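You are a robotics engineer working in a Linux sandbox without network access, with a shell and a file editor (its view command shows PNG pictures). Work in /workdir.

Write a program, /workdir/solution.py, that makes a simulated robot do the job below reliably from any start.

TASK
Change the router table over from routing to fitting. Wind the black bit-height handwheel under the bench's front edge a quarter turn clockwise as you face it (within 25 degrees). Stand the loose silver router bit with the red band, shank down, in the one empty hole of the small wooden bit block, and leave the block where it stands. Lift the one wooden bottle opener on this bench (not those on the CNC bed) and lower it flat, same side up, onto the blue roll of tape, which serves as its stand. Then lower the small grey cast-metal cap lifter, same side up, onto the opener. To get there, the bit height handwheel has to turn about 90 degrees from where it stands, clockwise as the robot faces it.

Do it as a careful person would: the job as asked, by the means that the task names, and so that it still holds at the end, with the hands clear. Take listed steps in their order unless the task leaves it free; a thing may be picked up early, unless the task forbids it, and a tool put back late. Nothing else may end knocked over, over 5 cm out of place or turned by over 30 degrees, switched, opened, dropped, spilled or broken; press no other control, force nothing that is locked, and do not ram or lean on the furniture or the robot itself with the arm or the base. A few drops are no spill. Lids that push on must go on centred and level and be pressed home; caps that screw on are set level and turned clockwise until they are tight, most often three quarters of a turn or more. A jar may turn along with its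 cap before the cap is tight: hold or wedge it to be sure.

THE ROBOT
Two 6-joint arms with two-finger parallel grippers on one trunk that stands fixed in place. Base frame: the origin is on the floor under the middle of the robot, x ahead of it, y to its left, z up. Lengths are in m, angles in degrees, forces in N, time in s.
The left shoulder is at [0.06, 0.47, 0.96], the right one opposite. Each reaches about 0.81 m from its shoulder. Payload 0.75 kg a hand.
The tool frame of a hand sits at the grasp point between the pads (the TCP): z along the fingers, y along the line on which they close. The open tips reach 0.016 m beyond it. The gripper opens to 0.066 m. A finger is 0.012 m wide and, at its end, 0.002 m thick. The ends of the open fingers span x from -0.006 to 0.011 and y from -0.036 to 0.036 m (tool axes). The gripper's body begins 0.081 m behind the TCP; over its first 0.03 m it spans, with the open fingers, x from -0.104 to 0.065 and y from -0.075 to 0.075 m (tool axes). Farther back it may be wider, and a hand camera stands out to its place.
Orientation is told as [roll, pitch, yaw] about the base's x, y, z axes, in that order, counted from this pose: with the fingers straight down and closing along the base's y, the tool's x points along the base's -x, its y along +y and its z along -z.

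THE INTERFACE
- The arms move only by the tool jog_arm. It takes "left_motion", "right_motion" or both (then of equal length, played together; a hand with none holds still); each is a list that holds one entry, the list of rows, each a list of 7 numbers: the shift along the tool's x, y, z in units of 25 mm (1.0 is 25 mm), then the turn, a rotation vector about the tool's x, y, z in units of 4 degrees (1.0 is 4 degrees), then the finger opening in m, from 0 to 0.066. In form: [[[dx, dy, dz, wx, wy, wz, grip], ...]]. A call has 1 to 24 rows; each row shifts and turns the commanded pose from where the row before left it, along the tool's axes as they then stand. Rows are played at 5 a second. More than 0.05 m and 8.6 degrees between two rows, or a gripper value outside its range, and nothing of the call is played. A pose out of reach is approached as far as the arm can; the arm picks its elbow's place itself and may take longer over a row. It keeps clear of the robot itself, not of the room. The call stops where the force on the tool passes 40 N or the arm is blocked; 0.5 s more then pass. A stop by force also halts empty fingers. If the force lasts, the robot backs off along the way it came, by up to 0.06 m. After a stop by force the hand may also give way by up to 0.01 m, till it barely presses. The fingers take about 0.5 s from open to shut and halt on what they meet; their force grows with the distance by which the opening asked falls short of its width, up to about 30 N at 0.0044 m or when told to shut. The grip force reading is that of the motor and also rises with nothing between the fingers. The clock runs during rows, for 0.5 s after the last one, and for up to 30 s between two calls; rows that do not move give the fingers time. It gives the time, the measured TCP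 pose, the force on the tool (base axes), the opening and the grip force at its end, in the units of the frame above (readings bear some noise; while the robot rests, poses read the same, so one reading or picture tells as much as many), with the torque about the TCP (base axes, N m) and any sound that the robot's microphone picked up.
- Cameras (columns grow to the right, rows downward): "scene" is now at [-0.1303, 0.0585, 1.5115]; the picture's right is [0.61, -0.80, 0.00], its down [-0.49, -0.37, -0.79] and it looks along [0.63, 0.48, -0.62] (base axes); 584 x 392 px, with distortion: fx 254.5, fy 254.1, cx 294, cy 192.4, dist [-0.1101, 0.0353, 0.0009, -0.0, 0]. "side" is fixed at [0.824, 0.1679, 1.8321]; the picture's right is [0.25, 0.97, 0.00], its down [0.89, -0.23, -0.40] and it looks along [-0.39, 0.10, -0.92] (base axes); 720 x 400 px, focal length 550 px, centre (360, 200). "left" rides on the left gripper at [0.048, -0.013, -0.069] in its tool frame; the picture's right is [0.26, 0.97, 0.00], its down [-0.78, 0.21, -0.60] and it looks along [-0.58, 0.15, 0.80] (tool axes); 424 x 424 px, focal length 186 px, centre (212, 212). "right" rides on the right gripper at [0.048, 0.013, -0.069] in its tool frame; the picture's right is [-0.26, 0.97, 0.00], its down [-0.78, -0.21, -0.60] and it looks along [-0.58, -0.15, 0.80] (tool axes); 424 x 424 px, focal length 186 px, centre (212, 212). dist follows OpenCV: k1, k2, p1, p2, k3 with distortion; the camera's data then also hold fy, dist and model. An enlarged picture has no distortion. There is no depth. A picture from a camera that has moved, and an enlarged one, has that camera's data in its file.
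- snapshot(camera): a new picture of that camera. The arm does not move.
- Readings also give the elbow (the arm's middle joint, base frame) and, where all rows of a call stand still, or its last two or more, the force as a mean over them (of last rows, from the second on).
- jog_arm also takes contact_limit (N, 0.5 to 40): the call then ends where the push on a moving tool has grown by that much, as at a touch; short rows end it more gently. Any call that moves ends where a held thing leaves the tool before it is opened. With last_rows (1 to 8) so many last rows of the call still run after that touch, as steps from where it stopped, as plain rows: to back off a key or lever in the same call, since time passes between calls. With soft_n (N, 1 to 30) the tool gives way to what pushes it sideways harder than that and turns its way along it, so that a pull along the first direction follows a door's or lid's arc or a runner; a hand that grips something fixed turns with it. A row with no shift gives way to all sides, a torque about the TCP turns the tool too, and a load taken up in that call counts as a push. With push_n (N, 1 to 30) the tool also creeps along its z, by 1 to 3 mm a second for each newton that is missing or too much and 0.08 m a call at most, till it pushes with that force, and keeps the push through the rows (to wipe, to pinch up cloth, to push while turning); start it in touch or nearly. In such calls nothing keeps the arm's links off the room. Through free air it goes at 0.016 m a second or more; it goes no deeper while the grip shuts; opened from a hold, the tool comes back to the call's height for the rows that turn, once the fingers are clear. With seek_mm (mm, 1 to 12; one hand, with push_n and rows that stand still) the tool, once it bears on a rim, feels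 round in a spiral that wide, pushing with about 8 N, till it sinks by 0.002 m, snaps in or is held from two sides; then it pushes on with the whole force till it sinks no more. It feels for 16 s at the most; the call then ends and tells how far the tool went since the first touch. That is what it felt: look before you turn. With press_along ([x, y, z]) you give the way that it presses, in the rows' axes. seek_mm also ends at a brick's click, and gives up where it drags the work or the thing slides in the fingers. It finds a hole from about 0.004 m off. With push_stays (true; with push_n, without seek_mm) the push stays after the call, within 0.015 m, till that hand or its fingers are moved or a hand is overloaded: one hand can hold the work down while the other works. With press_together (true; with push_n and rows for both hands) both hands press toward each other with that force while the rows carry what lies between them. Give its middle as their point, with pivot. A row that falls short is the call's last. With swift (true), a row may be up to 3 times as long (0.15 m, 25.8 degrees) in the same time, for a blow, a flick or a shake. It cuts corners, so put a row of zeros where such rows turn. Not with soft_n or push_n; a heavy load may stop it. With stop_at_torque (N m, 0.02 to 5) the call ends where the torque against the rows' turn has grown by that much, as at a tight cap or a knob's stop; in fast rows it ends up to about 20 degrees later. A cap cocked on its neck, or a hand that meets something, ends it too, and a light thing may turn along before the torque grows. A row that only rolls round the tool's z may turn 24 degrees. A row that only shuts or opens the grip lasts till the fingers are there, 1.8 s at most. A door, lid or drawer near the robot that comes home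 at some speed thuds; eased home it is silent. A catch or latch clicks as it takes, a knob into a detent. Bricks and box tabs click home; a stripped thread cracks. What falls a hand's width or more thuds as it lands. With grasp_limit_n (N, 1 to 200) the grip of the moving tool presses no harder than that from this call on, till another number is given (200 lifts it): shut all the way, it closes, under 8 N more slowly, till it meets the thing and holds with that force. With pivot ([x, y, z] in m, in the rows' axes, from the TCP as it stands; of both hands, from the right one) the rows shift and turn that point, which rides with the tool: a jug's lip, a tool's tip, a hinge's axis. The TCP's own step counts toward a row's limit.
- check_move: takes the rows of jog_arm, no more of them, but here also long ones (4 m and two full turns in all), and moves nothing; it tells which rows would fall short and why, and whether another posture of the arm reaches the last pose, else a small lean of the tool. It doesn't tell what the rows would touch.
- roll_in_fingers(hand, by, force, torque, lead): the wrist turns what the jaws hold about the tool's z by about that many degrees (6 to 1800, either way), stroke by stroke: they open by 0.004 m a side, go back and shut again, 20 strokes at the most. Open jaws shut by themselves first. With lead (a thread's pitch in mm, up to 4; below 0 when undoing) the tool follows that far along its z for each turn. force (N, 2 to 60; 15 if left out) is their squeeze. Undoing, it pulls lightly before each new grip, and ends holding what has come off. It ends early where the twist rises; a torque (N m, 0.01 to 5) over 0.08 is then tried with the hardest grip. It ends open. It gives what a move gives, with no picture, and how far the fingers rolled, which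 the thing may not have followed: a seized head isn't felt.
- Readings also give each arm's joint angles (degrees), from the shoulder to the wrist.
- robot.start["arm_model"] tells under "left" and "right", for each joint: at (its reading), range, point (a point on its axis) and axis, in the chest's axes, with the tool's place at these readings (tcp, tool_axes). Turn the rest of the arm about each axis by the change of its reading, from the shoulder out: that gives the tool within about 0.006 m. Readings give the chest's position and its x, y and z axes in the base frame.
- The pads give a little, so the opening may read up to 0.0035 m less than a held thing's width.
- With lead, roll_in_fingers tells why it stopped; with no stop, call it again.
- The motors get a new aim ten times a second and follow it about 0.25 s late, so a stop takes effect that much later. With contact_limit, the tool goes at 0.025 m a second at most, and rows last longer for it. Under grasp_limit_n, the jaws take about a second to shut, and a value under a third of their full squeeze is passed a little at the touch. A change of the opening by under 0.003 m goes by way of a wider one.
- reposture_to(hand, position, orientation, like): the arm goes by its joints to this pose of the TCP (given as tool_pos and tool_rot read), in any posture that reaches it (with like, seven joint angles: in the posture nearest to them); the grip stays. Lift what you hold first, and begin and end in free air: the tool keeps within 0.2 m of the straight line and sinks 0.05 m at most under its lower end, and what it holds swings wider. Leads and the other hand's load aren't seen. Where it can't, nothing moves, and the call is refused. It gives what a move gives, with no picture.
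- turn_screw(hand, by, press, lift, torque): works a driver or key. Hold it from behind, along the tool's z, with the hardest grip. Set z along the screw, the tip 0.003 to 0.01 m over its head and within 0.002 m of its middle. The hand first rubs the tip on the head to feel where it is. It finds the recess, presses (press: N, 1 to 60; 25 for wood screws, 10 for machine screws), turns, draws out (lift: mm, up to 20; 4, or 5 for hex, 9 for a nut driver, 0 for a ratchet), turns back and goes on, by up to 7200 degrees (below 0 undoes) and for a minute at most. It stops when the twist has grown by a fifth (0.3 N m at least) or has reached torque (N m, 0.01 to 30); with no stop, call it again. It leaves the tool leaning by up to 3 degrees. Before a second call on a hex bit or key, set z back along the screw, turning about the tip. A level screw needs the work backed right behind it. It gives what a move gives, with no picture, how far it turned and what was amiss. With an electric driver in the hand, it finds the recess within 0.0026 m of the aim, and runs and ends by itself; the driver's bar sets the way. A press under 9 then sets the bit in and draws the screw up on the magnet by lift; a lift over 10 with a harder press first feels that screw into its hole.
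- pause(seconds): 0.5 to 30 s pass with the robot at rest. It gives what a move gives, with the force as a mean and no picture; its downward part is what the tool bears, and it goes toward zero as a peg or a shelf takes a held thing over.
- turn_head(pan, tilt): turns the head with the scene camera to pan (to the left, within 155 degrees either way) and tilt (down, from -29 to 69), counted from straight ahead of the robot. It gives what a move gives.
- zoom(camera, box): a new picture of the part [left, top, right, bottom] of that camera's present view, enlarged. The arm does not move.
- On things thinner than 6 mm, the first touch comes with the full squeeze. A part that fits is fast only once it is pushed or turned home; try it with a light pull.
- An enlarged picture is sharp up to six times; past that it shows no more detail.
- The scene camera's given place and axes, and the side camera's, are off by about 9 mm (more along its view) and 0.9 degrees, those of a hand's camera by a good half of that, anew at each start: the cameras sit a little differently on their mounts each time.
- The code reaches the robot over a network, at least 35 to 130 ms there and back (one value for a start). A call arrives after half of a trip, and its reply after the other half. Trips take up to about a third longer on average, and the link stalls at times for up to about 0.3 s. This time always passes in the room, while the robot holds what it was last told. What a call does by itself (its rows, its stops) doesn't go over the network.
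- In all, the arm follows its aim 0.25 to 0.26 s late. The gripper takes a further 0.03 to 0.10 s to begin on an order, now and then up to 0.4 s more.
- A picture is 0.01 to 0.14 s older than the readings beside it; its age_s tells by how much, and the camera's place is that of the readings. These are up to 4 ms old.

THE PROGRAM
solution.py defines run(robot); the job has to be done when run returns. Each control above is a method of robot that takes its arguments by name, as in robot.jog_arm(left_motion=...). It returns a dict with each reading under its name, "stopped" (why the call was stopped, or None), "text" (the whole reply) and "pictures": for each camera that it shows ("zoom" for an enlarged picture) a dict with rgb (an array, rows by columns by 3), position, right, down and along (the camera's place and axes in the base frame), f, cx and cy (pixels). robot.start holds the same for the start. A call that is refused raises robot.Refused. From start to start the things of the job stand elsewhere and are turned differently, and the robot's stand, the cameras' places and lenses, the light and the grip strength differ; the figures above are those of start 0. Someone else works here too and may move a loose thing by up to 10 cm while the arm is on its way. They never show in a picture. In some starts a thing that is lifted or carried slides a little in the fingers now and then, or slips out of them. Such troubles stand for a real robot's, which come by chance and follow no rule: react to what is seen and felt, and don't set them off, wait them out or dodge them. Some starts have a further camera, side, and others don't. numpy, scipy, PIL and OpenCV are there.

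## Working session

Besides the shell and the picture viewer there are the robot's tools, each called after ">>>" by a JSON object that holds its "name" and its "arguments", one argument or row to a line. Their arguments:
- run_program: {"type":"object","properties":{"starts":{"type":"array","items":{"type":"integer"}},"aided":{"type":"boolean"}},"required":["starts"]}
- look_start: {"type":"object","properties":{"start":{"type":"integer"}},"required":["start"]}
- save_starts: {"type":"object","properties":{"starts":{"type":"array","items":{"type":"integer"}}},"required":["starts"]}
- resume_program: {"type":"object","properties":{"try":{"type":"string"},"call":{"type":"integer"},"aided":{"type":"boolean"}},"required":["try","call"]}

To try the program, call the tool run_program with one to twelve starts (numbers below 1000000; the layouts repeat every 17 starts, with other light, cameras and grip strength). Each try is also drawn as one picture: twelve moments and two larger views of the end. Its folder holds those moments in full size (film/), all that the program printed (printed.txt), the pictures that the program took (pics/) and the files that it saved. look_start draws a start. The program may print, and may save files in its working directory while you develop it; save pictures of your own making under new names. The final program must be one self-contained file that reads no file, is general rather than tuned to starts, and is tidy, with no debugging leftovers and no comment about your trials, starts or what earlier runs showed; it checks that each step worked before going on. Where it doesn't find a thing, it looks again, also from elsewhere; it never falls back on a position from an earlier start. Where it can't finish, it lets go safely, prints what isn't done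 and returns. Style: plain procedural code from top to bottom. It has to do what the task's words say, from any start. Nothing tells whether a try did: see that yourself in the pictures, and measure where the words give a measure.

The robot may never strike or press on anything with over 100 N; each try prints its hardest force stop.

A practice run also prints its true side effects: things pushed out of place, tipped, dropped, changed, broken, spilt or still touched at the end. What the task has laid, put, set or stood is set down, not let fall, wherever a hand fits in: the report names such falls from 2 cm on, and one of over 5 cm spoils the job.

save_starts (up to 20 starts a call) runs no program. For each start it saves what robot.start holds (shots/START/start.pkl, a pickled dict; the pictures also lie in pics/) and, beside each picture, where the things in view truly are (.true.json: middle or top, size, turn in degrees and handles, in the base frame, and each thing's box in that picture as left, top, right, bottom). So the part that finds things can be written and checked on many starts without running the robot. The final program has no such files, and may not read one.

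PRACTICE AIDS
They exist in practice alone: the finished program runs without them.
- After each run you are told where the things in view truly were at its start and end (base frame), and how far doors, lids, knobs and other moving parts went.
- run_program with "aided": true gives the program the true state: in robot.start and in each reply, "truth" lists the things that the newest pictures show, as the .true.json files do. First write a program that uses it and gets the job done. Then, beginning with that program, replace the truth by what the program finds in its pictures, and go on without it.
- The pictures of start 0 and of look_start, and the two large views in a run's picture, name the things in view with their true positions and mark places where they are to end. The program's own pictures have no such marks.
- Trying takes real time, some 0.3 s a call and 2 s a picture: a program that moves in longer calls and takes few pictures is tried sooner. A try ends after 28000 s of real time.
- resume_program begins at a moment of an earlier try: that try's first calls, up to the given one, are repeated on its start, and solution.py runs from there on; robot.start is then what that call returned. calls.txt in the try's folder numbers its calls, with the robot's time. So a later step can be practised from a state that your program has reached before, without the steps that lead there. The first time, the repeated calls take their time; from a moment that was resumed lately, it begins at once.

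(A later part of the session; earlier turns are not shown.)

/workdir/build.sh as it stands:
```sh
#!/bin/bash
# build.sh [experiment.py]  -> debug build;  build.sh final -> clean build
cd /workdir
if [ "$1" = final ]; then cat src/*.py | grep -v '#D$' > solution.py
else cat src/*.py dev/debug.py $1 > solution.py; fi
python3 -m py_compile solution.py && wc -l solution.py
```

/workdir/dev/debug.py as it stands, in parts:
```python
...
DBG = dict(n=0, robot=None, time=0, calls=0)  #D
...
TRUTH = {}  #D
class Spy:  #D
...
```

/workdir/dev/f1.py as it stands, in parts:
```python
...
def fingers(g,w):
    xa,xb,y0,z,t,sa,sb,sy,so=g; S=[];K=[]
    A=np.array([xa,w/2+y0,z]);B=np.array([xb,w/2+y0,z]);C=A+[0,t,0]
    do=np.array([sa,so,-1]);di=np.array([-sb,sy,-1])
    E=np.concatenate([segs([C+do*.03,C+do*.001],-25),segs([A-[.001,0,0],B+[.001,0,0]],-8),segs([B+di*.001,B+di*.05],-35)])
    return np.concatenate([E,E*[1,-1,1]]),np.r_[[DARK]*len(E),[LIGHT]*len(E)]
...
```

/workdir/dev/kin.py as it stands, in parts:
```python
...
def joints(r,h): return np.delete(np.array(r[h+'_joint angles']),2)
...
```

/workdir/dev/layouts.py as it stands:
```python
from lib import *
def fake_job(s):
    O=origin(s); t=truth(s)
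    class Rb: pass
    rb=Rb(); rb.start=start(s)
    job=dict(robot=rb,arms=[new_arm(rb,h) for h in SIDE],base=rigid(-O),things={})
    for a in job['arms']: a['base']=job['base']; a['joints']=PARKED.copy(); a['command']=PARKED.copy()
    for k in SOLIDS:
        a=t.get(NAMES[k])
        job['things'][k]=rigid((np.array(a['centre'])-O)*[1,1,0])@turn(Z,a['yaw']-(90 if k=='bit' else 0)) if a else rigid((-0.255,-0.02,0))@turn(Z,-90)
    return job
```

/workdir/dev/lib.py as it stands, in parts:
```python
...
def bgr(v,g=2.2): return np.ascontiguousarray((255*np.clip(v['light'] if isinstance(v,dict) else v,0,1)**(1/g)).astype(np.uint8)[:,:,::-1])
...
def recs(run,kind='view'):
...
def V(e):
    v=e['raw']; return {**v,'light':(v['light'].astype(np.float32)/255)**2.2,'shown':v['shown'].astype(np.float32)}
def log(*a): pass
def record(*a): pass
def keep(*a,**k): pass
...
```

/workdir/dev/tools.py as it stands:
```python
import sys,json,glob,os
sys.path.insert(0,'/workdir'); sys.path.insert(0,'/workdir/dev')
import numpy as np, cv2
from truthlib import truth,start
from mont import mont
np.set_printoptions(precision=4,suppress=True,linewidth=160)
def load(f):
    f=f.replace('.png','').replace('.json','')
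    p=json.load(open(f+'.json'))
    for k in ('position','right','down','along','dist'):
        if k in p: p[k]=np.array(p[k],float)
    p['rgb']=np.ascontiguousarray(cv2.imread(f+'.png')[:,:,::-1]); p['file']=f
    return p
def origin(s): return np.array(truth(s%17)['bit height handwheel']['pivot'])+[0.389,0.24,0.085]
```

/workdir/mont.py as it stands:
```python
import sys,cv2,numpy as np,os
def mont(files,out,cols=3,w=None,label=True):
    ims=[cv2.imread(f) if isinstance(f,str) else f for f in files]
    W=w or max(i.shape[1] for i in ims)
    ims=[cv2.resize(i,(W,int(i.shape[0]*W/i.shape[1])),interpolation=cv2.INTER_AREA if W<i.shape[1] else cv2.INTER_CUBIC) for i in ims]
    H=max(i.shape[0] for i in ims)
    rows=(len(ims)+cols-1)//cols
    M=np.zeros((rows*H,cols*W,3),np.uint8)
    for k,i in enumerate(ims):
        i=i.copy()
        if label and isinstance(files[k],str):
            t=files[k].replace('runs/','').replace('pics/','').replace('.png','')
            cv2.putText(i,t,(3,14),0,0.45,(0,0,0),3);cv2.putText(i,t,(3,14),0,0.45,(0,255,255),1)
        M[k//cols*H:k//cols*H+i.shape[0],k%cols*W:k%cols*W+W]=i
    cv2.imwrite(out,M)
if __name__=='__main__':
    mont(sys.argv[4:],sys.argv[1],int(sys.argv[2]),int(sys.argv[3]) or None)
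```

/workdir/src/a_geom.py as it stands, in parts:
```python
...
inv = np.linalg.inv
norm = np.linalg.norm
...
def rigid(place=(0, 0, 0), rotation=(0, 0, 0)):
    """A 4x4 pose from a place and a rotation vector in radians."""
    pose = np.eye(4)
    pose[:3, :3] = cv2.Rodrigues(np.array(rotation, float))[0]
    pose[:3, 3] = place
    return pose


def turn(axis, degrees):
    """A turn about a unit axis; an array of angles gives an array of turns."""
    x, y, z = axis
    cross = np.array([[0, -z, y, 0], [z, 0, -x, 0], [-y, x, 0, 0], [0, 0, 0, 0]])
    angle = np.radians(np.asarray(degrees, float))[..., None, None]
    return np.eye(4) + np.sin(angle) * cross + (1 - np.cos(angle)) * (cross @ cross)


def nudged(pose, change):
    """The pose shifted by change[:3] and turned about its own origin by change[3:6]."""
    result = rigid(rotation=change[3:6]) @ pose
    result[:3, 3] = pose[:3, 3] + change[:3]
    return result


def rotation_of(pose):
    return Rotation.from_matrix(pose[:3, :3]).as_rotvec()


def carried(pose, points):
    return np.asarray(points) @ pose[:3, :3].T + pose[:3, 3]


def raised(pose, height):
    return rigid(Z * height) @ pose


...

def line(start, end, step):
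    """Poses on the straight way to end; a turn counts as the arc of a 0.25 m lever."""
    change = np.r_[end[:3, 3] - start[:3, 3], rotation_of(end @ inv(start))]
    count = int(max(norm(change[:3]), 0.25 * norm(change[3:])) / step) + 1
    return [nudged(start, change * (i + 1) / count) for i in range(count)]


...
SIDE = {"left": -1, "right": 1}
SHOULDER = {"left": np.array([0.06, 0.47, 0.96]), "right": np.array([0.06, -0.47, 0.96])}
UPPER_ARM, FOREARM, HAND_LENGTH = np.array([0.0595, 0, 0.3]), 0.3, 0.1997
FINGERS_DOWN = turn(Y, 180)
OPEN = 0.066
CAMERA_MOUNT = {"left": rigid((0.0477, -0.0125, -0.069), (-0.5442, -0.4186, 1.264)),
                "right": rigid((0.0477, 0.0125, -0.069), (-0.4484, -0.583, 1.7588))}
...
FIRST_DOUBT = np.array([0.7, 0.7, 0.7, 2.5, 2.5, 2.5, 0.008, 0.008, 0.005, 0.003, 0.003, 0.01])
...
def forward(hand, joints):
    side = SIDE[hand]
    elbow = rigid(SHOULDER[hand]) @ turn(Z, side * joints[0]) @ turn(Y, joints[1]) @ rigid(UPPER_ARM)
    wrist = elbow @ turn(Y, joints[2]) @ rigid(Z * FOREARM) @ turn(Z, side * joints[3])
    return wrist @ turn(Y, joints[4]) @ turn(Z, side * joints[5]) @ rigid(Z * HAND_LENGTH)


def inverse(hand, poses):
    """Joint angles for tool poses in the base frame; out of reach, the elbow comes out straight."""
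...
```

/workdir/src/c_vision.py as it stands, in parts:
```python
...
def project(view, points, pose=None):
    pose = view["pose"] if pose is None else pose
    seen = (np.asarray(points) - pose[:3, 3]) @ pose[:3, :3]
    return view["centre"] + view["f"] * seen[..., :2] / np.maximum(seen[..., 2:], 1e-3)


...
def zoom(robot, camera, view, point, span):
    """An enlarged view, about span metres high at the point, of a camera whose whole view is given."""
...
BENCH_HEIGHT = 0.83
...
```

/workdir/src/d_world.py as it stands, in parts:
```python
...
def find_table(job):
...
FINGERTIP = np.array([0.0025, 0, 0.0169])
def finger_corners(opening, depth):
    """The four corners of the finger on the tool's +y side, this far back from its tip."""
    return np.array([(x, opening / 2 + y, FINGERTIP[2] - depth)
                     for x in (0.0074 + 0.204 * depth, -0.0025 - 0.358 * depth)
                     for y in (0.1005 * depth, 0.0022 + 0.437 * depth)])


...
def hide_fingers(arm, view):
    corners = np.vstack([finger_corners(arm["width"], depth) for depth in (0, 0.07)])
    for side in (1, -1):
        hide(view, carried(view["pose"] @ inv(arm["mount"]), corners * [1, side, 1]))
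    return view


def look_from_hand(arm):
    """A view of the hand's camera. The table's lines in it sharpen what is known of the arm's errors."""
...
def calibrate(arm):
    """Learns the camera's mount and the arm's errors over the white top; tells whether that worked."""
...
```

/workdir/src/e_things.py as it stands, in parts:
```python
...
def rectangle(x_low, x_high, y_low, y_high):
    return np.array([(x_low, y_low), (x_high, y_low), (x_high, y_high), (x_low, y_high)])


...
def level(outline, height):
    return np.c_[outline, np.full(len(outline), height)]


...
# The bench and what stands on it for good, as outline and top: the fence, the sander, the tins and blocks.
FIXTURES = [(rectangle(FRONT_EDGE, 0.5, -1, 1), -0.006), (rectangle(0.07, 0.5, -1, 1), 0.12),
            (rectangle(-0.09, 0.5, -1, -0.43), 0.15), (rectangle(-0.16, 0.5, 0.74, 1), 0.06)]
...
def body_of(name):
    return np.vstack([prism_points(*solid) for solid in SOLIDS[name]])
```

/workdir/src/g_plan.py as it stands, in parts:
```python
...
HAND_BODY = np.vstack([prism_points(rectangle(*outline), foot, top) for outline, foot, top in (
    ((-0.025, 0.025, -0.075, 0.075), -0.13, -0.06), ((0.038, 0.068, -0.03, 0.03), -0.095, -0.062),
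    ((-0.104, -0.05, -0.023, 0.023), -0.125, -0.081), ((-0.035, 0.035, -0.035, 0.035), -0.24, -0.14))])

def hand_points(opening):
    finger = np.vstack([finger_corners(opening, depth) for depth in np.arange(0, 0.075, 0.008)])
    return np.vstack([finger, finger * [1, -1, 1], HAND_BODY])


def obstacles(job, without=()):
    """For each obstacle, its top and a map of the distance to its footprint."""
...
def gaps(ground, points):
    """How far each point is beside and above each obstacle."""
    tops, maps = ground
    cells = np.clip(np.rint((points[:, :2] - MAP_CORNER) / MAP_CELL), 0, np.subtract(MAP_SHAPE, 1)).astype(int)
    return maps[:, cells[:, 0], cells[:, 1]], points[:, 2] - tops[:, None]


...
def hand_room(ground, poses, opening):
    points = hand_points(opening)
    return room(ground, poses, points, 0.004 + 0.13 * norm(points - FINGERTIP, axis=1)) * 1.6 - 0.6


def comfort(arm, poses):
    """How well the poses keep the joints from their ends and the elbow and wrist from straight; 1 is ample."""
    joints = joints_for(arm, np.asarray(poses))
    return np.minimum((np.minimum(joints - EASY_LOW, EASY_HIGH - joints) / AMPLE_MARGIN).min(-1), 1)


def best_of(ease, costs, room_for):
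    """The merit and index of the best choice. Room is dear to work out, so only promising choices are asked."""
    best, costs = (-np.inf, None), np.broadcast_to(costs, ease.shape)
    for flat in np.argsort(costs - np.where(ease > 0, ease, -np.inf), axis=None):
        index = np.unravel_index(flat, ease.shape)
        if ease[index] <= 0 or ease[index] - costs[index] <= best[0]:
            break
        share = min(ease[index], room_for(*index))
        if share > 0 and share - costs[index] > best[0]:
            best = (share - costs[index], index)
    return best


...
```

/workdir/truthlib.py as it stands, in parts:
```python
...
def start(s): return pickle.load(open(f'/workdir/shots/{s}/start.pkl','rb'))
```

```bash
cd /workdir; cat > src/b_motion.py <<'E'


def new_arm(robot, hand):
    """All that is known of an arm. Its errors are six joint offsets and a shift and turn of its foot."""
    arm = dict(robot=robot, hand=hand, base=rigid(-BENCH_HEIGHT * Z), in_step=False, trim=np.zeros(6), grip=OPEN,
               weight=0, mount=CAMERA_MOUNT[hand], errors=np.zeros(12), doubt=np.diag(FIRST_DOUBT ** 2),
               calibrated=False)
    take_reading(arm, robot.start)
    arm["command"] = arm["joints"]
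    return arm


def true_pose(arm, joints, errors):
    """The tool's pose in the bench frame when its joints read these angles."""
    return nudged(arm["base"], errors[6:]) @ forward(arm["hand"], joints + errors[:6])


def tool_pose(arm):
    return true_pose(arm, arm["joints"], arm["errors"])


def joints_for(arm, poses):
    return inverse(arm["hand"], inv(nudged(arm["base"], arm["errors"][6:])) @ poses) - arm["errors"][:6]


def shoulder_of(arm):
    return carried(arm["base"], SHOULDER[arm["hand"]])


def take_reading(arm, reading):
    hand = arm["hand"]
    angles = Rotation.from_euler("xyz", reading[hand + "_tool_rot"], degrees=True)
    arm["joints"] = inverse(hand, rigid(reading[hand + "_tool_pos"], angles.as_rotvec()) @ FINGERS_DOWN)
    arm["width"] = reading[hand + "_grip_width"]


# ---------------------------------------------------------------- moving

ROW_TIME = 0.2
CREEP_TIME = np.array([8, 35, 6, 0.5, 0.5, 0.5])
PARKED = np.array([-55.0, -20, 100, 0, 100, 0])
TRAVEL_HEIGHT = 0.13


def with_lead(arm, joints, speed):
    """The command that makes the soft joints pass these angles at this speed, against sag and friction."""
    lever = carried(turn(Y, joints[1]), UPPER_ARM)[0]
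    sag = np.array([0, 0.6 + 2.6 * lever, 0.28, 0, 0.1, 0]) * (1 + arm["weight"])
    rising = np.array([0.1, 0.55 + 1.2 * lever, 0.28, 0.1, 0.1, 0.1])
    falling = np.array([0.1, 0.75 + 3.6 * lever, 0.36, 0.1, 0.1, 0.1])
    return joints - sag + arm["trim"] + np.clip(speed * CREEP_TIME, -falling, rising)


def play(arm, commands, **options):
    """Sends joint commands as rows; tells whether all of them were played."""
    hand, rows = arm["hand"], []
    last = forward(hand, arm["command"])
    for command in commands:
        for pose in line(last, forward(hand, command), 0.037):
            step = inv(last) @ pose
            rows.append(np.r_[step[:3, 3] / 0.025, np.degrees(rotation_of(step)) / 4, arm["grip"]].round(7).tolist())
            last = pose
    for first in range(0, len(rows), 24):
        reading = arm["robot"].jog_arm(**{hand + "_motion": [rows[first:first + 24]]}, **options)
        take_reading(arm, reading)
        arm["reading"] = reading  #D
        if reading["stopped"]:
            log("STOP", reading["text"])  #D
            arm.update(command=arm["joints"], in_step=False)
            return False
    arm["command"] = commands[-1]
    return True


def paced(hand, path, step):
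    """The joint path cut into rows of at most step metres, gentle at its ends and where the elbow is stretched."""
    poses = [forward(hand, joints) for joints in path]
    lengths = np.array([distance(a, b) for a, b in zip(poses, poses[1:])])
    strain = 14 * abs(np.diff(path[:, 2])) / np.maximum(path[1:, 2] - 11, 10)
    clock = np.r_[0, np.cumsum(np.maximum(lengths / step, strain) + 1e-6)]
    count = int(clock[-1]) + 1
    rates = np.convolve(np.ones(count), np.ones(1 + int(lengths.sum() / count / 0.009)))
    ticks = np.r_[0, np.cumsum(rates)] * clock[-1] / rates.sum()
    return np.column_stack([np.interp(ticks, clock, angles) for angles in path.T])


def follow(arm, path, step):
    """Leads the joints along the path and leaves them at rest without strain."""
    path = paced(arm["hand"], np.vstack([arm["joints"], path]), step)
    speeds = np.diff(path, axis=0) / ROW_TIME * (len(path) - 1) / (len(path) + 3)
    commands = [with_lead(arm, joints, speed) for joints, speed in zip(path, [speeds[0], *speeds])]
    played = play(arm, commands + commands[-1:] * 3 + [with_lead(arm, path[-1], 0)])
    record("follow", arm["hand"], path[0], path[-1], speeds[-1], commands[-1], arm["joints"], arm["width"], arm["weight"], arm["trim"].copy(), len(path))  #D
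    return played


def move(arm, pose, step=0.02, within=0.003, attempts=4):
    """Goes straight to the pose and corrects what the joints fall short; tells whether it got there."""
    for attempt in range(attempts):
        if attempt:
            arm["trim"][:3] = np.clip(arm["trim"] + 0.5 * (joints_for(arm, pose) - arm["joints"]), -1, 1)[:3]
        if not follow(arm, joints_for(arm, line(tool_pose(arm), pose, 0.005)), step):
            return False
        log("  move", arm["hand"], pose[:3, 3], "miss", (tool_pose(arm)[:3, 3] - pose[:3, 3]) * 1e3, arm["trim"][:3])  #D
        if norm(tool_pose(arm)[:3, 3] - pose[:3, 3]) < within:
            return True
    return False


def set_grip(arm, opening, **options):
    arm["grip"] = float(opening)
    play(arm, [arm["command"]] * 3, **options)


def overhead(arm, pose, height=TRAVEL_HEIGHT):
    """The pose raised to the height, and drawn toward the shoulder as far as the arm's reach asks."""
    pose = raised(pose, max(0, height - pose[2, 3]))
    wrist = carried(pose, -HAND_LENGTH * Z) - shoulder_of(arm)
    reach = np.interp(pose[2, 3], (0.06, TRAVEL_HEIGHT), (0.595, 0.585))
    excess = max(0, 1 - np.sqrt(reach ** 2 - wrist[2] ** 2) / norm(wrist[:2]))
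    return rigid(-excess * wrist * [1, 1, 0]) @ pose


def swing(arm, joints):
    """Rises clear of the bench and goes to the posture joint by joint, without dipping on the way."""
    for step in (0.032, 0.016, 0.01):
        now = tool_pose(arm)
        rise = line(now, overhead(arm, now), 0.01)
        poses = [true_pose(arm, between, arm["errors"]) for between in np.linspace(joints_for(arm, rise[-1]), joints)]
        heights = np.linspace(poses[0][2, 3], poses[-1][2, 3])
        if follow(arm, joints_for(arm, rise + [overhead(arm, *pair) for pair in zip(poses, heights)]), step):
            return True
    return False


def travel(arm, pose):
    return swing(arm, joints_for(arm, overhead(arm, pose)))


def get_in_step(arm):
    """Rows count from the robot's own last command; a move to an absolute pose makes that known again."""
    pose = forward(arm["hand"], arm["command"])
    angles = Rotation.from_matrix((pose @ FINGERS_DOWN)[:3, :3]).as_euler("xyz", degrees=True)
    try:
        take_reading(arm, arm["robot"].reposture_to(hand=arm["hand"], position=pose[:3, 3].tolist(),
                                                    orientation=angles.tolist(),
                                                    like=np.insert(arm["command"], 2, 0).tolist()))
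        arm.update(in_step=True, trim=np.zeros(6))
    except arm["robot"].Refused as refusal:
        print("The arm carries on from its readings:", refusal)


def park(arm):
    if abs(arm["joints"] - PARKED).max() > 6:
        swing(arm, PARKED)
    if not arm["in_step"]:
        get_in_step(arm)
E
python3 - <<'E'
s=open('/workdir/src/a_geom.py').read()
s=s.replace('''def line(start, end, step):
    """Poses on the straight way to end; a turn counts as the arc of a 0.25 m lever."""
    change = np.r_[end[:3, 3] - start[:3, 3], rotation_of(end @ inv(start))]
    count = int(max(norm(change[:3]), 0.25 * norm(change[3:])) / step) + 1
''','''def distance(start, end):
    """How far two poses are apart; a turn counts as the arc of a 0.25 m lever."""
    return max(norm(end[:3, 3] - start[:3, 3]), 0.25 * norm(rotation_of(end @ inv(start))))


def line(start, end, step):
    change = np.r_[end[:3, 3] - start[:3, 3], rotation_of(end @ inv(start))]
    count = int(distance(start, end) / step) + 1
''')
open('/workdir/src/a_geom.py','w').write(s)
E
cat > src/h_steps.py <<'E'


# ---------------------------------------------------------------- taking and setting down

WEIGHT = {"bit": 0.02, "opener": 0.2, "lifter": 0.08}


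def reach_over(job, arm, pose):
    """Clears the other arm away and brings this one, calibrated, high over the pose."""
    for other in job["arms"]:
        if other is not arm:
            park(other)
    opening = arm["grip"]
    if not calibrate(arm):
        return False
    arm["grip"] = opening
    arrived = travel(arm, pose)
    if not arm["in_step"]:
        get_in_step(arm)
    return arrived


def pick(job, arm, name, grasp, width):
    """Grips the thing as planned and lifts it a little; tells whether it is in the fingers."""
    things = job["things"]
    planned = things[name]
    arm["grip"] = OPEN
    if not reach_over(job, arm, planned @ grasp):
        return False
    move(arm, overhead(arm, planned @ grasp, planned[2, 3] + 0.065), within=0.02)
    if not confirm_from_hand(job, arm, name) or distance(planned, things[name]) > 0.03:
        return False
    pose = things[name] @ grasp
    arm["grip"] = min(OPEN, width + 0.016)
    if not move(arm, raised(pose, SOLIDS[name][-1][2] + 0.004), within=0.0025):
        return False
    move(arm, pose, 0.008, within=0.0015, attempts=3)
    set_grip(arm, 0)
    log("gripped", name, arm["width"], arm["reading"][arm["hand"] + "_grasp_force"])  #D
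    arm["load"] = inv(tool_pose(arm)) @ things[name]
    if abs(arm["width"] - width + 0.002) > 0.004:
        release(arm)
        return False
    arm["weight"] = WEIGHT[name]
    return True


def release(arm):
    """Opens the fingers just clear of what they hold and draws them up from it."""
    arm["weight"] = 0
    set_grip(arm, min(OPEN, arm["width"] + 0.016))
    now = tool_pose(arm)
    move(arm, overhead(arm, now, now[2, 3] + 0.035), 0.012, within=0.02)


def carry(job, arm, name, goal):
    """Takes the held thing to just over the tool's goal, as low as the things on the way allow."""
    ground = obstacles(job, [name])
    points = np.vstack([hand_points(arm["width"]), carried(arm["load"], body_of(name))])
    poses = np.array([true_pose(arm, joints, arm["errors"]) for joints in np.linspace(arm["joints"], joints_for(arm, goal))])
    heights = []
    for pose in poses:
        beside, above = gaps(ground, carried(pose, points))
        heights.append(pose[2, 3] + 0.018 - min(above[beside < 0.025].min(initial=1), above[0].min()))
    way = np.cumsum([0] + [distance(a, b) for a, b in zip(poses, poses[1:])])
    heights = (np.array(heights) - 0.6 * abs(way - way[:, None])).max(1)
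    poses = [overhead(arm, raised(pose, -1), height) for pose, height in zip(poses, heights)]
    return follow(arm, joints_for(arm, line(tool_pose(arm), poses[0], 0.005) + poses), 0.02)


# ---------------------------------------------------------------- the handwheel

WHEEL_HUB = np.array([-0.441, -0.24, -0.085])
CRANK = 0.028


def on_wheel(angle, radius):
    """A point in the handle's plane, at an angle counted clockwise from the top."""
    return WHEEL_HUB + carried(turn(X, angle), radius * Z)


def winding_path(attitude, start, end):
    """Tool poses that come down beside the handle and lead it round with the fingertips behind it."""
    tip = attitude @ rigid(0.004 * Z - FINGERTIP)
    arc = [rigid(on_wheel(angle - 26, np.interp(angle, (0, 90), (CRANK - 0.003, CRANK + 0.002)))) @ tip
           for angle in np.linspace(start, end, 10)]
    beside = rigid(carried(turn(X, start), 0.012 * Y)) @ arc[0]
    return [beside @ rigid(-0.04 * Z), beside, *arc]


def plan_winding(job, start, end):
    ground = obstacles(job)
    angles = np.array(list(itertools.product(range(-30, 31, 10), range(-50, 1, 10), range(0, 360, 30))))
    paths = np.array([winding_path(turn(X, roll) @ turn(Y, lean) @ turn(Z, yaw) @ FINGERS_DOWN, start, end)
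                      for roll, lean, yaw in angles])
    ease = np.array([comfort(arm, paths).min(1) for arm in job["arms"]])
    costs = abs(angles[:, 0] + 10) / 200 + abs(angles[:, 1]) / 300 + (angles[:, 2] % 90 > 0) / 10
    merit, index = best_of(ease, costs, lambda _, i: hand_room(ground, paths[i, 1::5], 0.004))
    log("plan wheel", merit, index and (index[0], angles[index[1]]))  #D
    return index and (job["arms"][index[0]], paths[index[1]])
E
cat > dev/t.py <<'E'
from layouts import *
import lib
lib.log=print
for s in range(17):
    job=fake_job(s); t=time.time(); p=plan_winding(job,0,90); print(s,p and (p[0]['hand'],joints_for(p[0],p[1][-1]).round(),joints_for(p[0],overhead(p[0],p[1][0])).round(),(overhead(p[0],p[1][0])-p[1][0])[:3,3]),round(time.time()-t,1))
print(on_wheel(90,.028))
E
python3 dev/t.py
```

```text
plan wheel 0.9333333333333333 (np.int64(0), array([-10, -20,   0]))
0 ('left', array([ 54.,  49.,  73., -17.,  40.,  67.]), array([ 52.,  23.,  79., -11.,  57.,  58.]), array([0.    , 0.    , 0.1427])) 0.3
plan wheel 0.9333333333333333 (np.int64(1), array([-10, -20,   0]))
1 ('right', array([ 46.,  36.,  98., -32.,  43.,  68.]), array([ 52.,  25.,  77., -23.,  74.,  56.]), array([0.    , 0.    , 0.1427])) 0.4
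plan wheel 0.8833333333333333 (np.int64(1), array([-20, -20,   0]))
2 ('right', array([ 38.,  24., 126., -51.,  36.,  79.]), array([ 48.,   4., 109., -30.,  70.,  55.]), array([0.   , 0.   , 0.145])) 0.3
plan wheel 0.209584184058475 (np.int64(1), array([-10, -10,   0]))
3 ('right', array([ 42.,  14., 142., -32.,  27.,  70.]), array([ 51.,  -9., 121., -15.,  70.,  56.]), array([0.    , 0.    , 0.1408])) 0.4
plan wheel 0.9333333333333333 (np.int64(1), array([-10, -20,   0]))
4 ('right', array([ 47.,  28., 116., -39.,  35.,  77.]), array([ 54.,  12.,  97., -24.,  68.,  60.]), array([0.    , 0.    , 0.1427])) 0.4
plan wheel 0.209584184058475 (np.int64(1), array([-10, -10,   0]))
5 ('right', array([ 42.,  14., 142., -32.,  27.,  70.]), array([ 51.,  -9., 121., -15.,  70.,  56.]), array([0.    , 0.    , 0.1408])) 0.4
plan wheel 0.23135546816446265 (np.int64(1), array([  0, -10,   0]))
6 ('right', array([ 51.,  18., 132., -19.,  25.,  67.]), array([ 57.,  -1., 111.,  -9.,  65.,  61.]), array([0.  , 0.  , 0.14])) 0.5
plan wheel 0.23135546816446265 (np.int64(1), array([  0, -10,   0]))
7 ('right', array([ 51.,  18., 132., -19.,  25.,  67.]), array([ 57.,  -1., 111.,  -9.,  65.,  61.]), array([0.  , 0.  , 0.14])) 0.5
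plan wheel 0.9333333333333333 (np.int64(1), array([-10, -20,   0]))
8 ('right', array([ 47.,  28., 116., -39.,  35.,  77.]), array([ 54.,  12.,  97., -24.,  68.,  60.]), array([0.    , 0.    , 0.1427])) 0.3
plan wheel 0.8833333333333333 (np.int64(1), array([  0, -20,  90]))
9 ('right', array([ -46.,   46.,   78.,   21.,   44., -150.]), array([ -43.,   22.,   81.,   15.,   63., -138.]), array([0.    , 0.    , 0.1428])) 0.3
plan wheel 0.8833333333333333 (np.int64(1), array([-20, -20,   0]))
10 ('right', array([ 38.,  24., 126., -51.,  36.,  79.]), array([ 48.,   4., 109., -30.,  70.,  55.]), array([0.   , 0.   , 0.145])) 0.3
plan wheel 0.9 (np.int64(0), array([-10, -30, 180]))
11 ('left', array([  56.,   62.,   50.,  -27.,   46., -106.]), array([  55.,   34.,   65.,  -22.,   58., -114.]), array([0.    , 0.    , 0.1486])) 0.3
plan wheel 0.8833333333333333 (np.int64(1), array([-20, -20,   0]))
12 ('right', array([ 38.,  24., 126., -51.,  36.,  79.]), array([ 48.,   4., 109., -30.,  70.,  55.]), array([0.   , 0.   , 0.145])) 0.3
plan wheel -0.07699465326577032 (np.int64(1), array([ 30, -10,   0]))
13 ('right', array([-42.,  20., 141.,  45.,  42., -80.]), array([-38., -18., 135.,  31.,  77., -46.]), array([0.   , 0.   , 0.147])) 0.4
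plan wheel 0.8912747741514724 (np.int64(1), array([-10, -20,   0]))
14 ('right', array([ 47.,  20., 132., -48.,  29.,  88.]), array([ 55.,  -0., 113., -24.,  66.,  63.]), array([0.    , 0.    , 0.1427])) 0.3
plan wheel 0.9333333333333333 (np.int64(1), array([-10, -20,   0]))
15 ('right', array([ 47.,  28., 116., -39.,  35.,  77.]), array([ 54.,  12.,  97., -24.,  68.,  60.]), array([0.    , 0.    , 0.1427])) 0.3
plan wheel -inf None
16 None 0.5
[-0.441 -0.268 -0.085]
```

```bash
cd /workdir; cat > dev/t.py <<'E'
from lib import *
R=[e for e in recs('014*') if e['tag']=='gripper']
ims=[]
B=(((-0.025, 0.025, -0.075, 0.075), -0.13, -0.081), ((0.038, 0.068, -0.03, 0.03), -0.095, -0.062),((-0.104, -0.05, -0.023, 0.023), -0.125, -0.081))
for e in R[:9]:
    v=V(e); im=cv2.resize(bgr(v,4.5),None,fx=1.5,fy=1.5)
    for o,a,b in B:
        r=rectangle(*o)
        for z in (a,b): cv2.polylines(im,[(project(v,carried(e['tool'],level(r,z)))*1.5).astype(np.int32)],True,(0,255,0) if z==b else (255,100,0),1,cv2.LINE_AA)
    for d in (0,0.035,0.07):
      for s in (1,-1): cv2.polylines(im,[(project(v,carried(e['tool'],(finger_corners(e['width'],d)*[1,s,1])[[0,1,3,2]]))*1.5).astype(np.int32)],True,(0,0,255),1,cv2.LINE_AA)
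    ims.append(im[:,130:-130])
mont(ims,'v/a.png',3)
E
python3 dev/t.py; python3 mont.py v/b.png 2 900 shots/16/pics/*scene.png shots/16/pics/*side.png shots/16/pics/*left.png shots/16/pics/*right.png 2>&1 | tail -1; ls shots/16/pics
```

```text
000_left.json
000_left.png
000_left.true.json
000_right.json
000_right.png
000_right.true.json
000_scene.json
000_scene.png
000_scene.true.json
000_side.json
000_side.png
000_side.true.json
```

View /workdir/v/a.png

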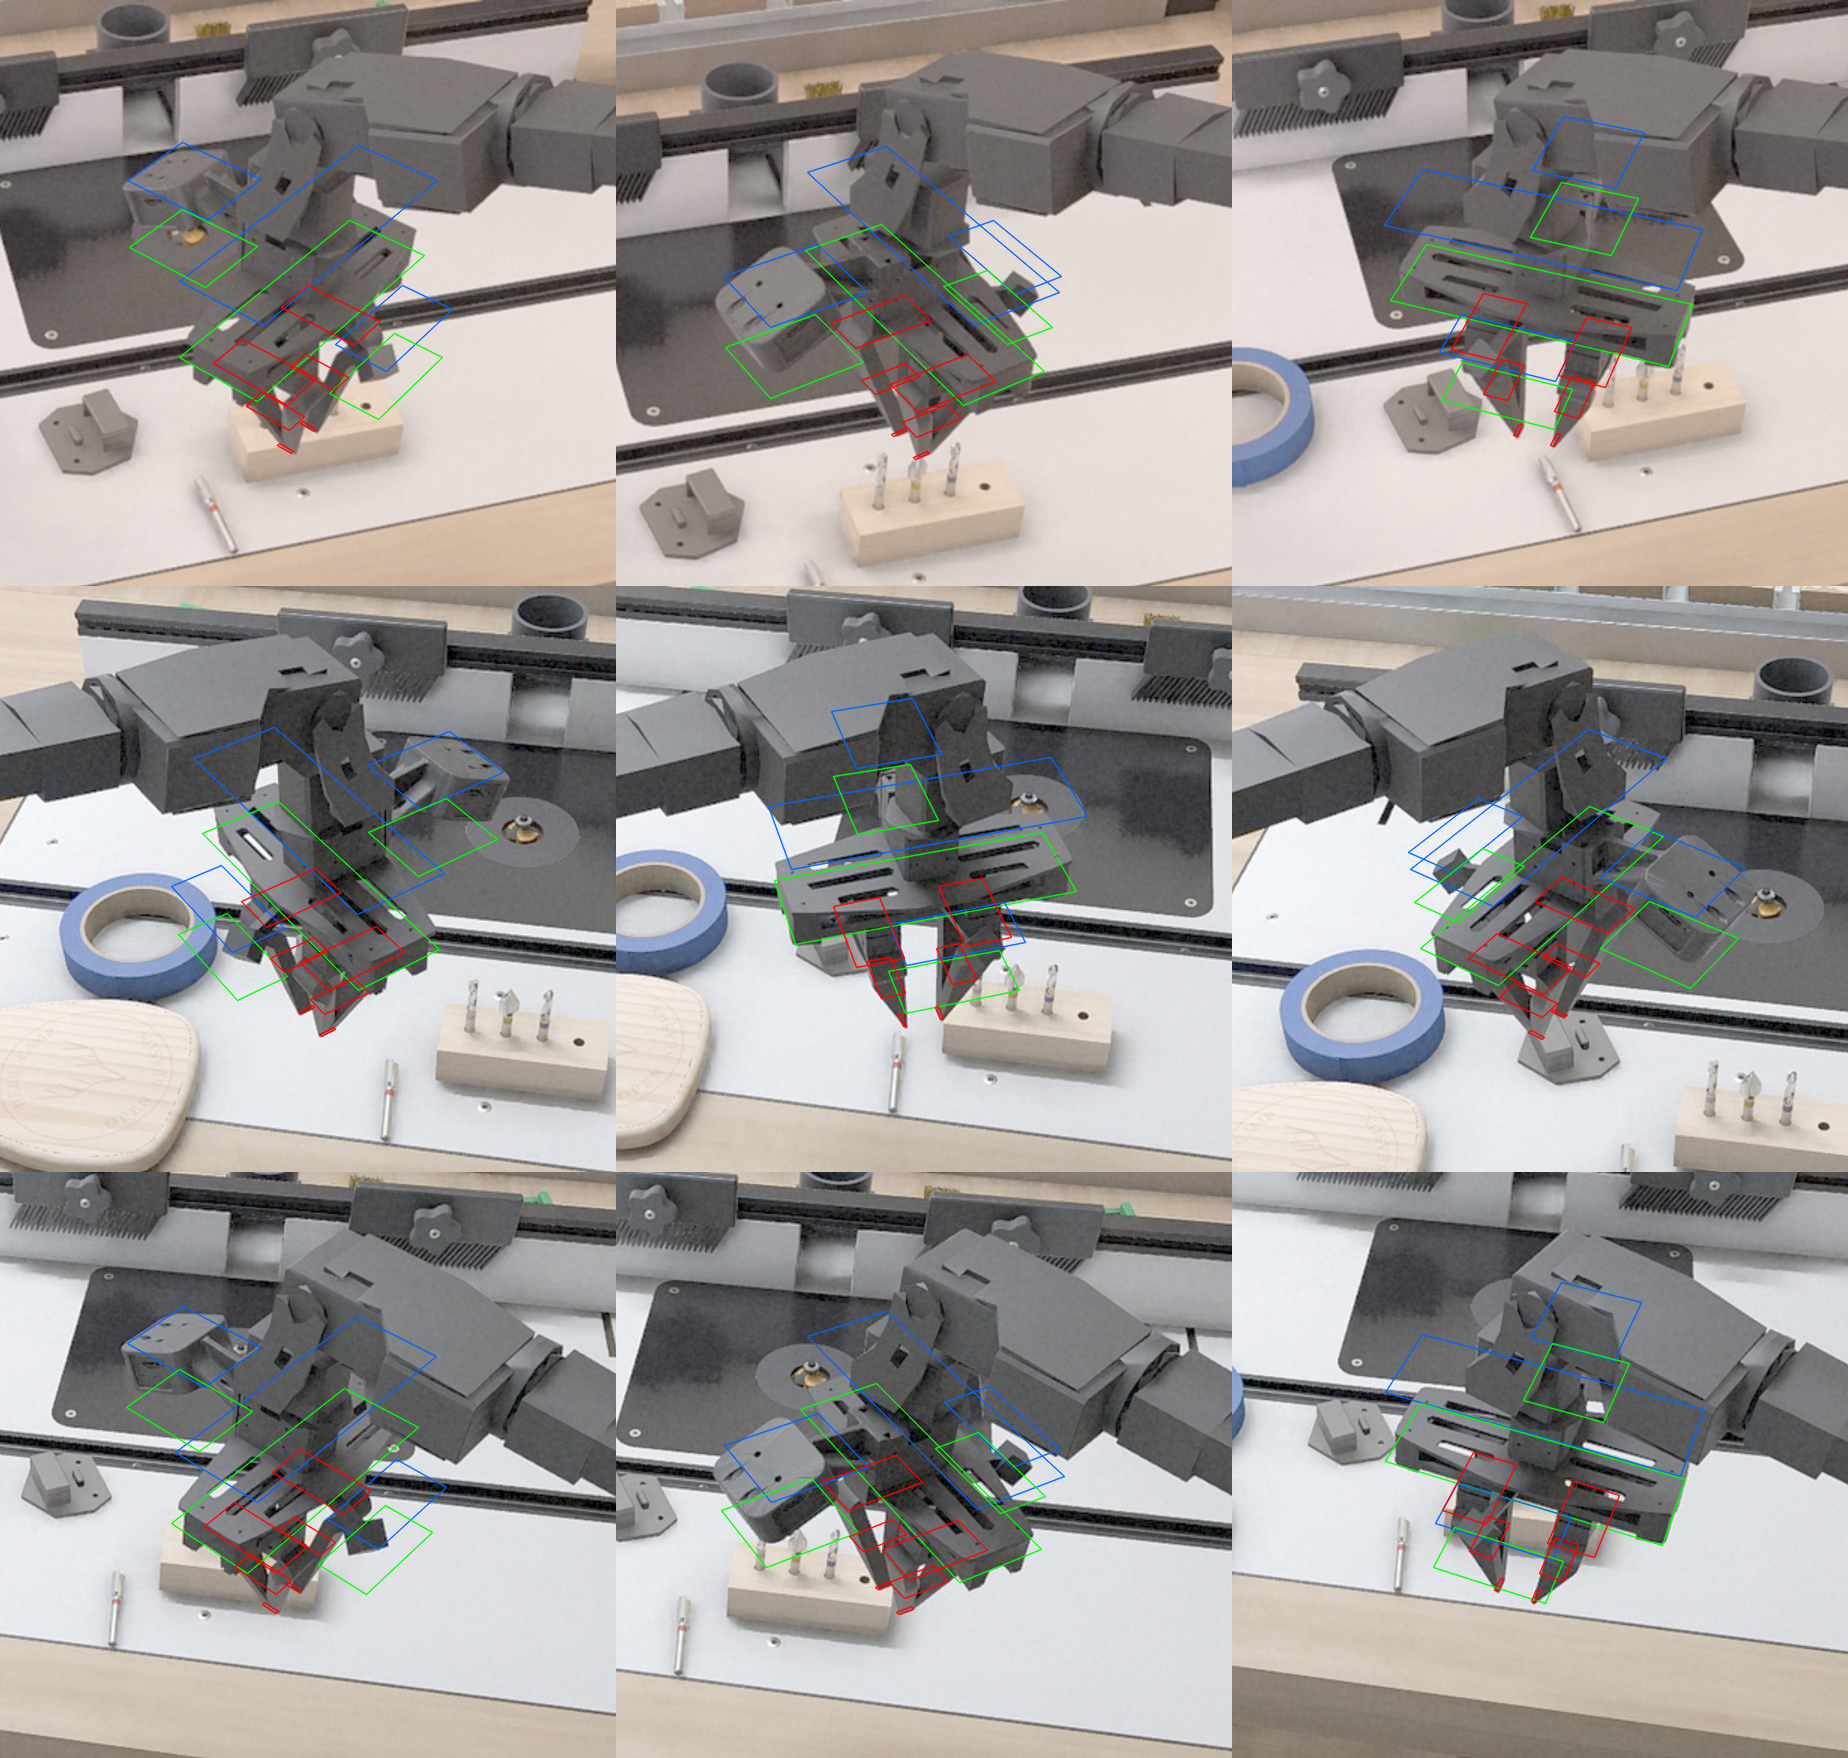

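```bash
cd /workdir; python3 - <<'E'
s=open('src/g_plan.py').read()
s=s.replace("((-0.025, 0.025, -0.075, 0.075), -0.13, -0.06), ((0.038, 0.068, -0.03, 0.03), -0.095, -0.062),","((-0.024, 0.024, -0.075, 0.075), -0.095, -0.064), ((0.044, 0.066, -0.027, 0.027), -0.095, -0.068),")
s=s.replace("((-0.035, 0.035, -0.035, 0.035), -0.24, -0.14)","((-0.03, 0.03, -0.03, 0.03), -0.23, -0.11)")
s=s.replace(" * 1.6 - 0.6","")
s=s.replace("def best_of(ease, costs, room_for):","def best_of(ease, costs, room_for, least=0.4):")
s=s.replace("share = min(ease[index], room_for(*index))","share = min(ease[index], (room_for(*index) - least) / (1 - least))")
open('src/g_plan.py','w').write(s)
s=open('src/h_steps.py').read()
s=s.replace("range(-50, 1, 10), range(0, 360, 30)","range(-40, 6, 5), range(0, 360, 30)")
s=s.replace("paths[i, 1::5], 0.004))","paths[i, 1::5], 0.004), least=0.05)")
open('src/h_steps.py','w').write(s)
s=open('src/e_things.py').read()
s=s.replace("-1, 1), -0.006)","-1, 1), -0.007)")
open('src/e_things.py','w').write(s)
E
python3 dev/t.py | grep plan
```

```text
(no output)
```

```bash
cd /workdir; ls -la src dev/t.py; cat dev/t.py; grep -n "least\|HAND_BODY" -A1 src/g_plan.py src/h_steps.py | head -40; time python3 dev/t.py | cut -c1-150
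```

```text
-rw-r--r-- 1 agent agent  760 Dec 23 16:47 dev/t.py

src:
total 56
drwxr-xr-x  2 agent agent  4096 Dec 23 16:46 .
drwxr-xr-x 10 agent agent  4096 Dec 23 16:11 ..
-rw-r--r--  1 agent agent  4080 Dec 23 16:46 a_geom.py
-rw-r--r--  1 agent agent  6982 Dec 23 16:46 b_motion.py
-rw-r--r--  1 agent agent 10073 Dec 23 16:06 c_vision.py
-rw-r--r--  1 agent agent  6535 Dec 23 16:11 d_world.py
-rw-r--r--  1 agent agent  2579 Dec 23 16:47 e_things.py
-rw-r--r--  1 agent agent  3734 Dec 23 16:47 g_plan.py
-rw-r--r--  1 agent agent  4302 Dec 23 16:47 h_steps.py
from lib import *
R=[e for e in recs('014*') if e['tag']=='gripper']
ims=[]
B=(((-0.025, 0.025, -0.075, 0.075), -0.13, -0.081), ((0.038, 0.068, -0.03, 0.03), -0.095, -0.062),((-0.104, -0.05, -0.023, 0.023), -0.125, -0.081))
for e in R[:9]:
    v=V(e); im=cv2.resize(bgr(v,4.5),None,fx=1.5,fy=1.5)
    for o,a,b in B:
        r=rectangle(*o)
        for z in (a,b): cv2.polylines(im,[(project(v,carried(e['tool'],level(r,z)))*1.5).astype(np.int32)],True,(0,255,0) if z==b else (255,100,0),1,cv2.LINE_AA)
    for d in (0,0.035,0.07):
      for s in (1,-1): cv2.polylines(im,[(project(v,carried(e['tool'],(finger_corners(e['width'],d)*[1,s,1])[[0,1,3,2]]))*1.5).astype(np.int32)],True,(0,0,255),1,cv2.LINE_AA)
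    ims.append(im[:,130:-130])
mont(ims,'v/a.png',3)
src/g_plan.py:9:HAND_BODY = np.vstack([prism_points(rectangle(*outline), foot, top) for outline, foot, top in (
src/g_plan.py-10-    ((-0.024, 0.024, -0.075, 0.075), -0.095, -0.064), ((0.044, 0.066, -0.027, 0.027), -0.095, -0.068),
--
src/g_plan.py:16:    return np.vstack([finger, finger * [1, -1, 1], HAND_BODY])
src/g_plan.py-17-
--
src/g_plan.py:60:def best_of(ease, costs, room_for, least=0.4):
src/g_plan.py-61-    """The merit and index of the best choice. Room is dear to work out, so only promising choices are asked."""
--
src/g_plan.py:67:        share = min(ease[index], (room_for(*index) - least) / (1 - least))
src/g_plan.py-68-        if share > 0 and share - costs[index] > best[0]:
--
src/h_steps.py:98:    merit, index = best_of(ease, costs, lambda _, i: hand_room(ground, paths[i, 1::5], 0.004), least=0.05)
src/h_steps.py-99-    log("plan wheel", merit, index and (index[0], angles[index[1]]))  #D
real	0m0.948s
user	0m0.769s
sys	0m0.195s
```

```bash
cd /workdir; cat > dev/pw.py <<'E'
from layouts import *
import lib
lib.log=print
for s in range(17):
    job=fake_job(s); print(s,end=' '); p=plan_winding(job,0,90)
E
python3 dev/pw.py
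cat > dev/stub.py <<'E'
N={'wheel':'bit height handwheel','bit':'straight bit','block':'bit block','lifter':'cast cap lifter','opener':'rounded bottle opener','tape':'masking tape'}
def ORIGIN(): return np.array(TRUTH[N['wheel']]['pivot'])+[0.389,0.24,0.085]
def tr(k):
    t=TRUTH[N[k]]; return k,np.array(t['centre'])-ORIGIN(),t.get('yaw'),t.get('tilt'),t.get('now')
def true_of(k):
    t=TRUTH[N[k]]; return rigid((np.array(t['centre'])-ORIGIN())*[1,1,0])@turn(Z,t['yaw']-(90 if k=='bit' else 0))
def begin(robot):
    robot=Spy(robot)
    job=dict(robot=robot,arms=[new_arm(robot,h) for h in SIDE],things={})
    for arm in job['arms']: park(arm)
    find_table(job); keep('scene',job['scene'],base=job['base'])
    return robot,job
E
cat > dev/e13.py <<'E'
def run(robot):
    robot,job=begin(robot)
    for y in (-0.05,0.4): keep('wide',zoom(robot,'scene',job['scene'],(-0.25,y,0),0.42))
    job['things']={k:true_of(k) for k in SOLIDS}
    keep('s_wheel',zoom(robot,'scene',job['scene'],WHEEL_HUB,0.1))
    arm,path=plan_winding(job,0,90)
    arm['grip']=OPEN
    reach_over(job,arm,path[0])
    v=look_from_hand(arm); keep('hw_wheel',v); keep('h_wheel',hide_fingers(arm,zoom(robot,arm['hand'],v,WHEEL_HUB,0.14)))
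    arm['grip']=0.004
    move(arm,path[0]); move(arm,path[1],0.012)
    robot.snapshot(camera=arm['hand']); print(tr('wheel')[-1])
    follow(arm,joints_for(arm,path[2:]),0.006)
    robot.snapshot(camera=arm['hand']); print(tr('wheel')[-1],(tool_pose(arm)-path[-1])[:3,3]*1e3)
    move(arm,tool_pose(arm)@rigid(-0.04*Z),0.012,within=0.02); arm['grip']=OPEN
    travel(arm,path[0])
    v=look_from_hand(arm); keep('hw_wheel',v); keep('h_wheel',hide_fingers(arm,zoom(robot,arm['hand'],v,WHEEL_HUB,0.14)))
    park(arm)
    keep('s_wheel',zoom(robot,'scene',job['scene'],WHEEL_HUB,0.1)); print(tr('wheel')[-1],DBG['time'])
E
./build.sh "dev/stub.py dev/e13.py"
```

```text
0 plan wheel 0.95 (np.int64(0), array([-10, -15, 180]))
1 plan wheel 0.95 (np.int64(1), array([-10, -15, 180]))
2 plan wheel 0.8833333333333333 (np.int64(1), array([-20, -20,   0]))
3 plan wheel 0.5461162936672551 (np.int64(1), array([-20, -15,   0]))
4 plan wheel 0.95 (np.int64(1), array([-10, -15, 180]))
5 plan wheel 0.5461162936672551 (np.int64(1), array([-20, -15,   0]))
6 plan wheel 0.6718880221095268 (np.int64(1), array([-10, -15,   0]))
7 plan wheel 0.6718880221095268 (np.int64(1), array([-10, -15,   0]))
8 plan wheel 0.95 (np.int64(1), array([-10, -15, 180]))
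9 plan wheel 0.95 (np.int64(1), array([-10, -15, 180]))
10 plan wheel 0.8833333333333333 (np.int64(1), array([-20, -20,   0]))
11 plan wheel 0.9 (np.int64(0), array([-10, -30, 180]))
12 plan wheel 0.8833333333333333 (np.int64(1), array([-20, -20,   0]))
13 plan wheel 0.11352937373082561 (np.int64(1), array([-10,   0, 180]))
14 plan wheel 0.8947098592767624 (np.int64(1), array([-10, -20,  90]))
15 plan wheel 0.95 (np.int64(1), array([-10, -15, 180]))
16 plan wheel 0.3096182903984825 (np.int64(1), array([  0,   0, 180]))
859 solution.py
```

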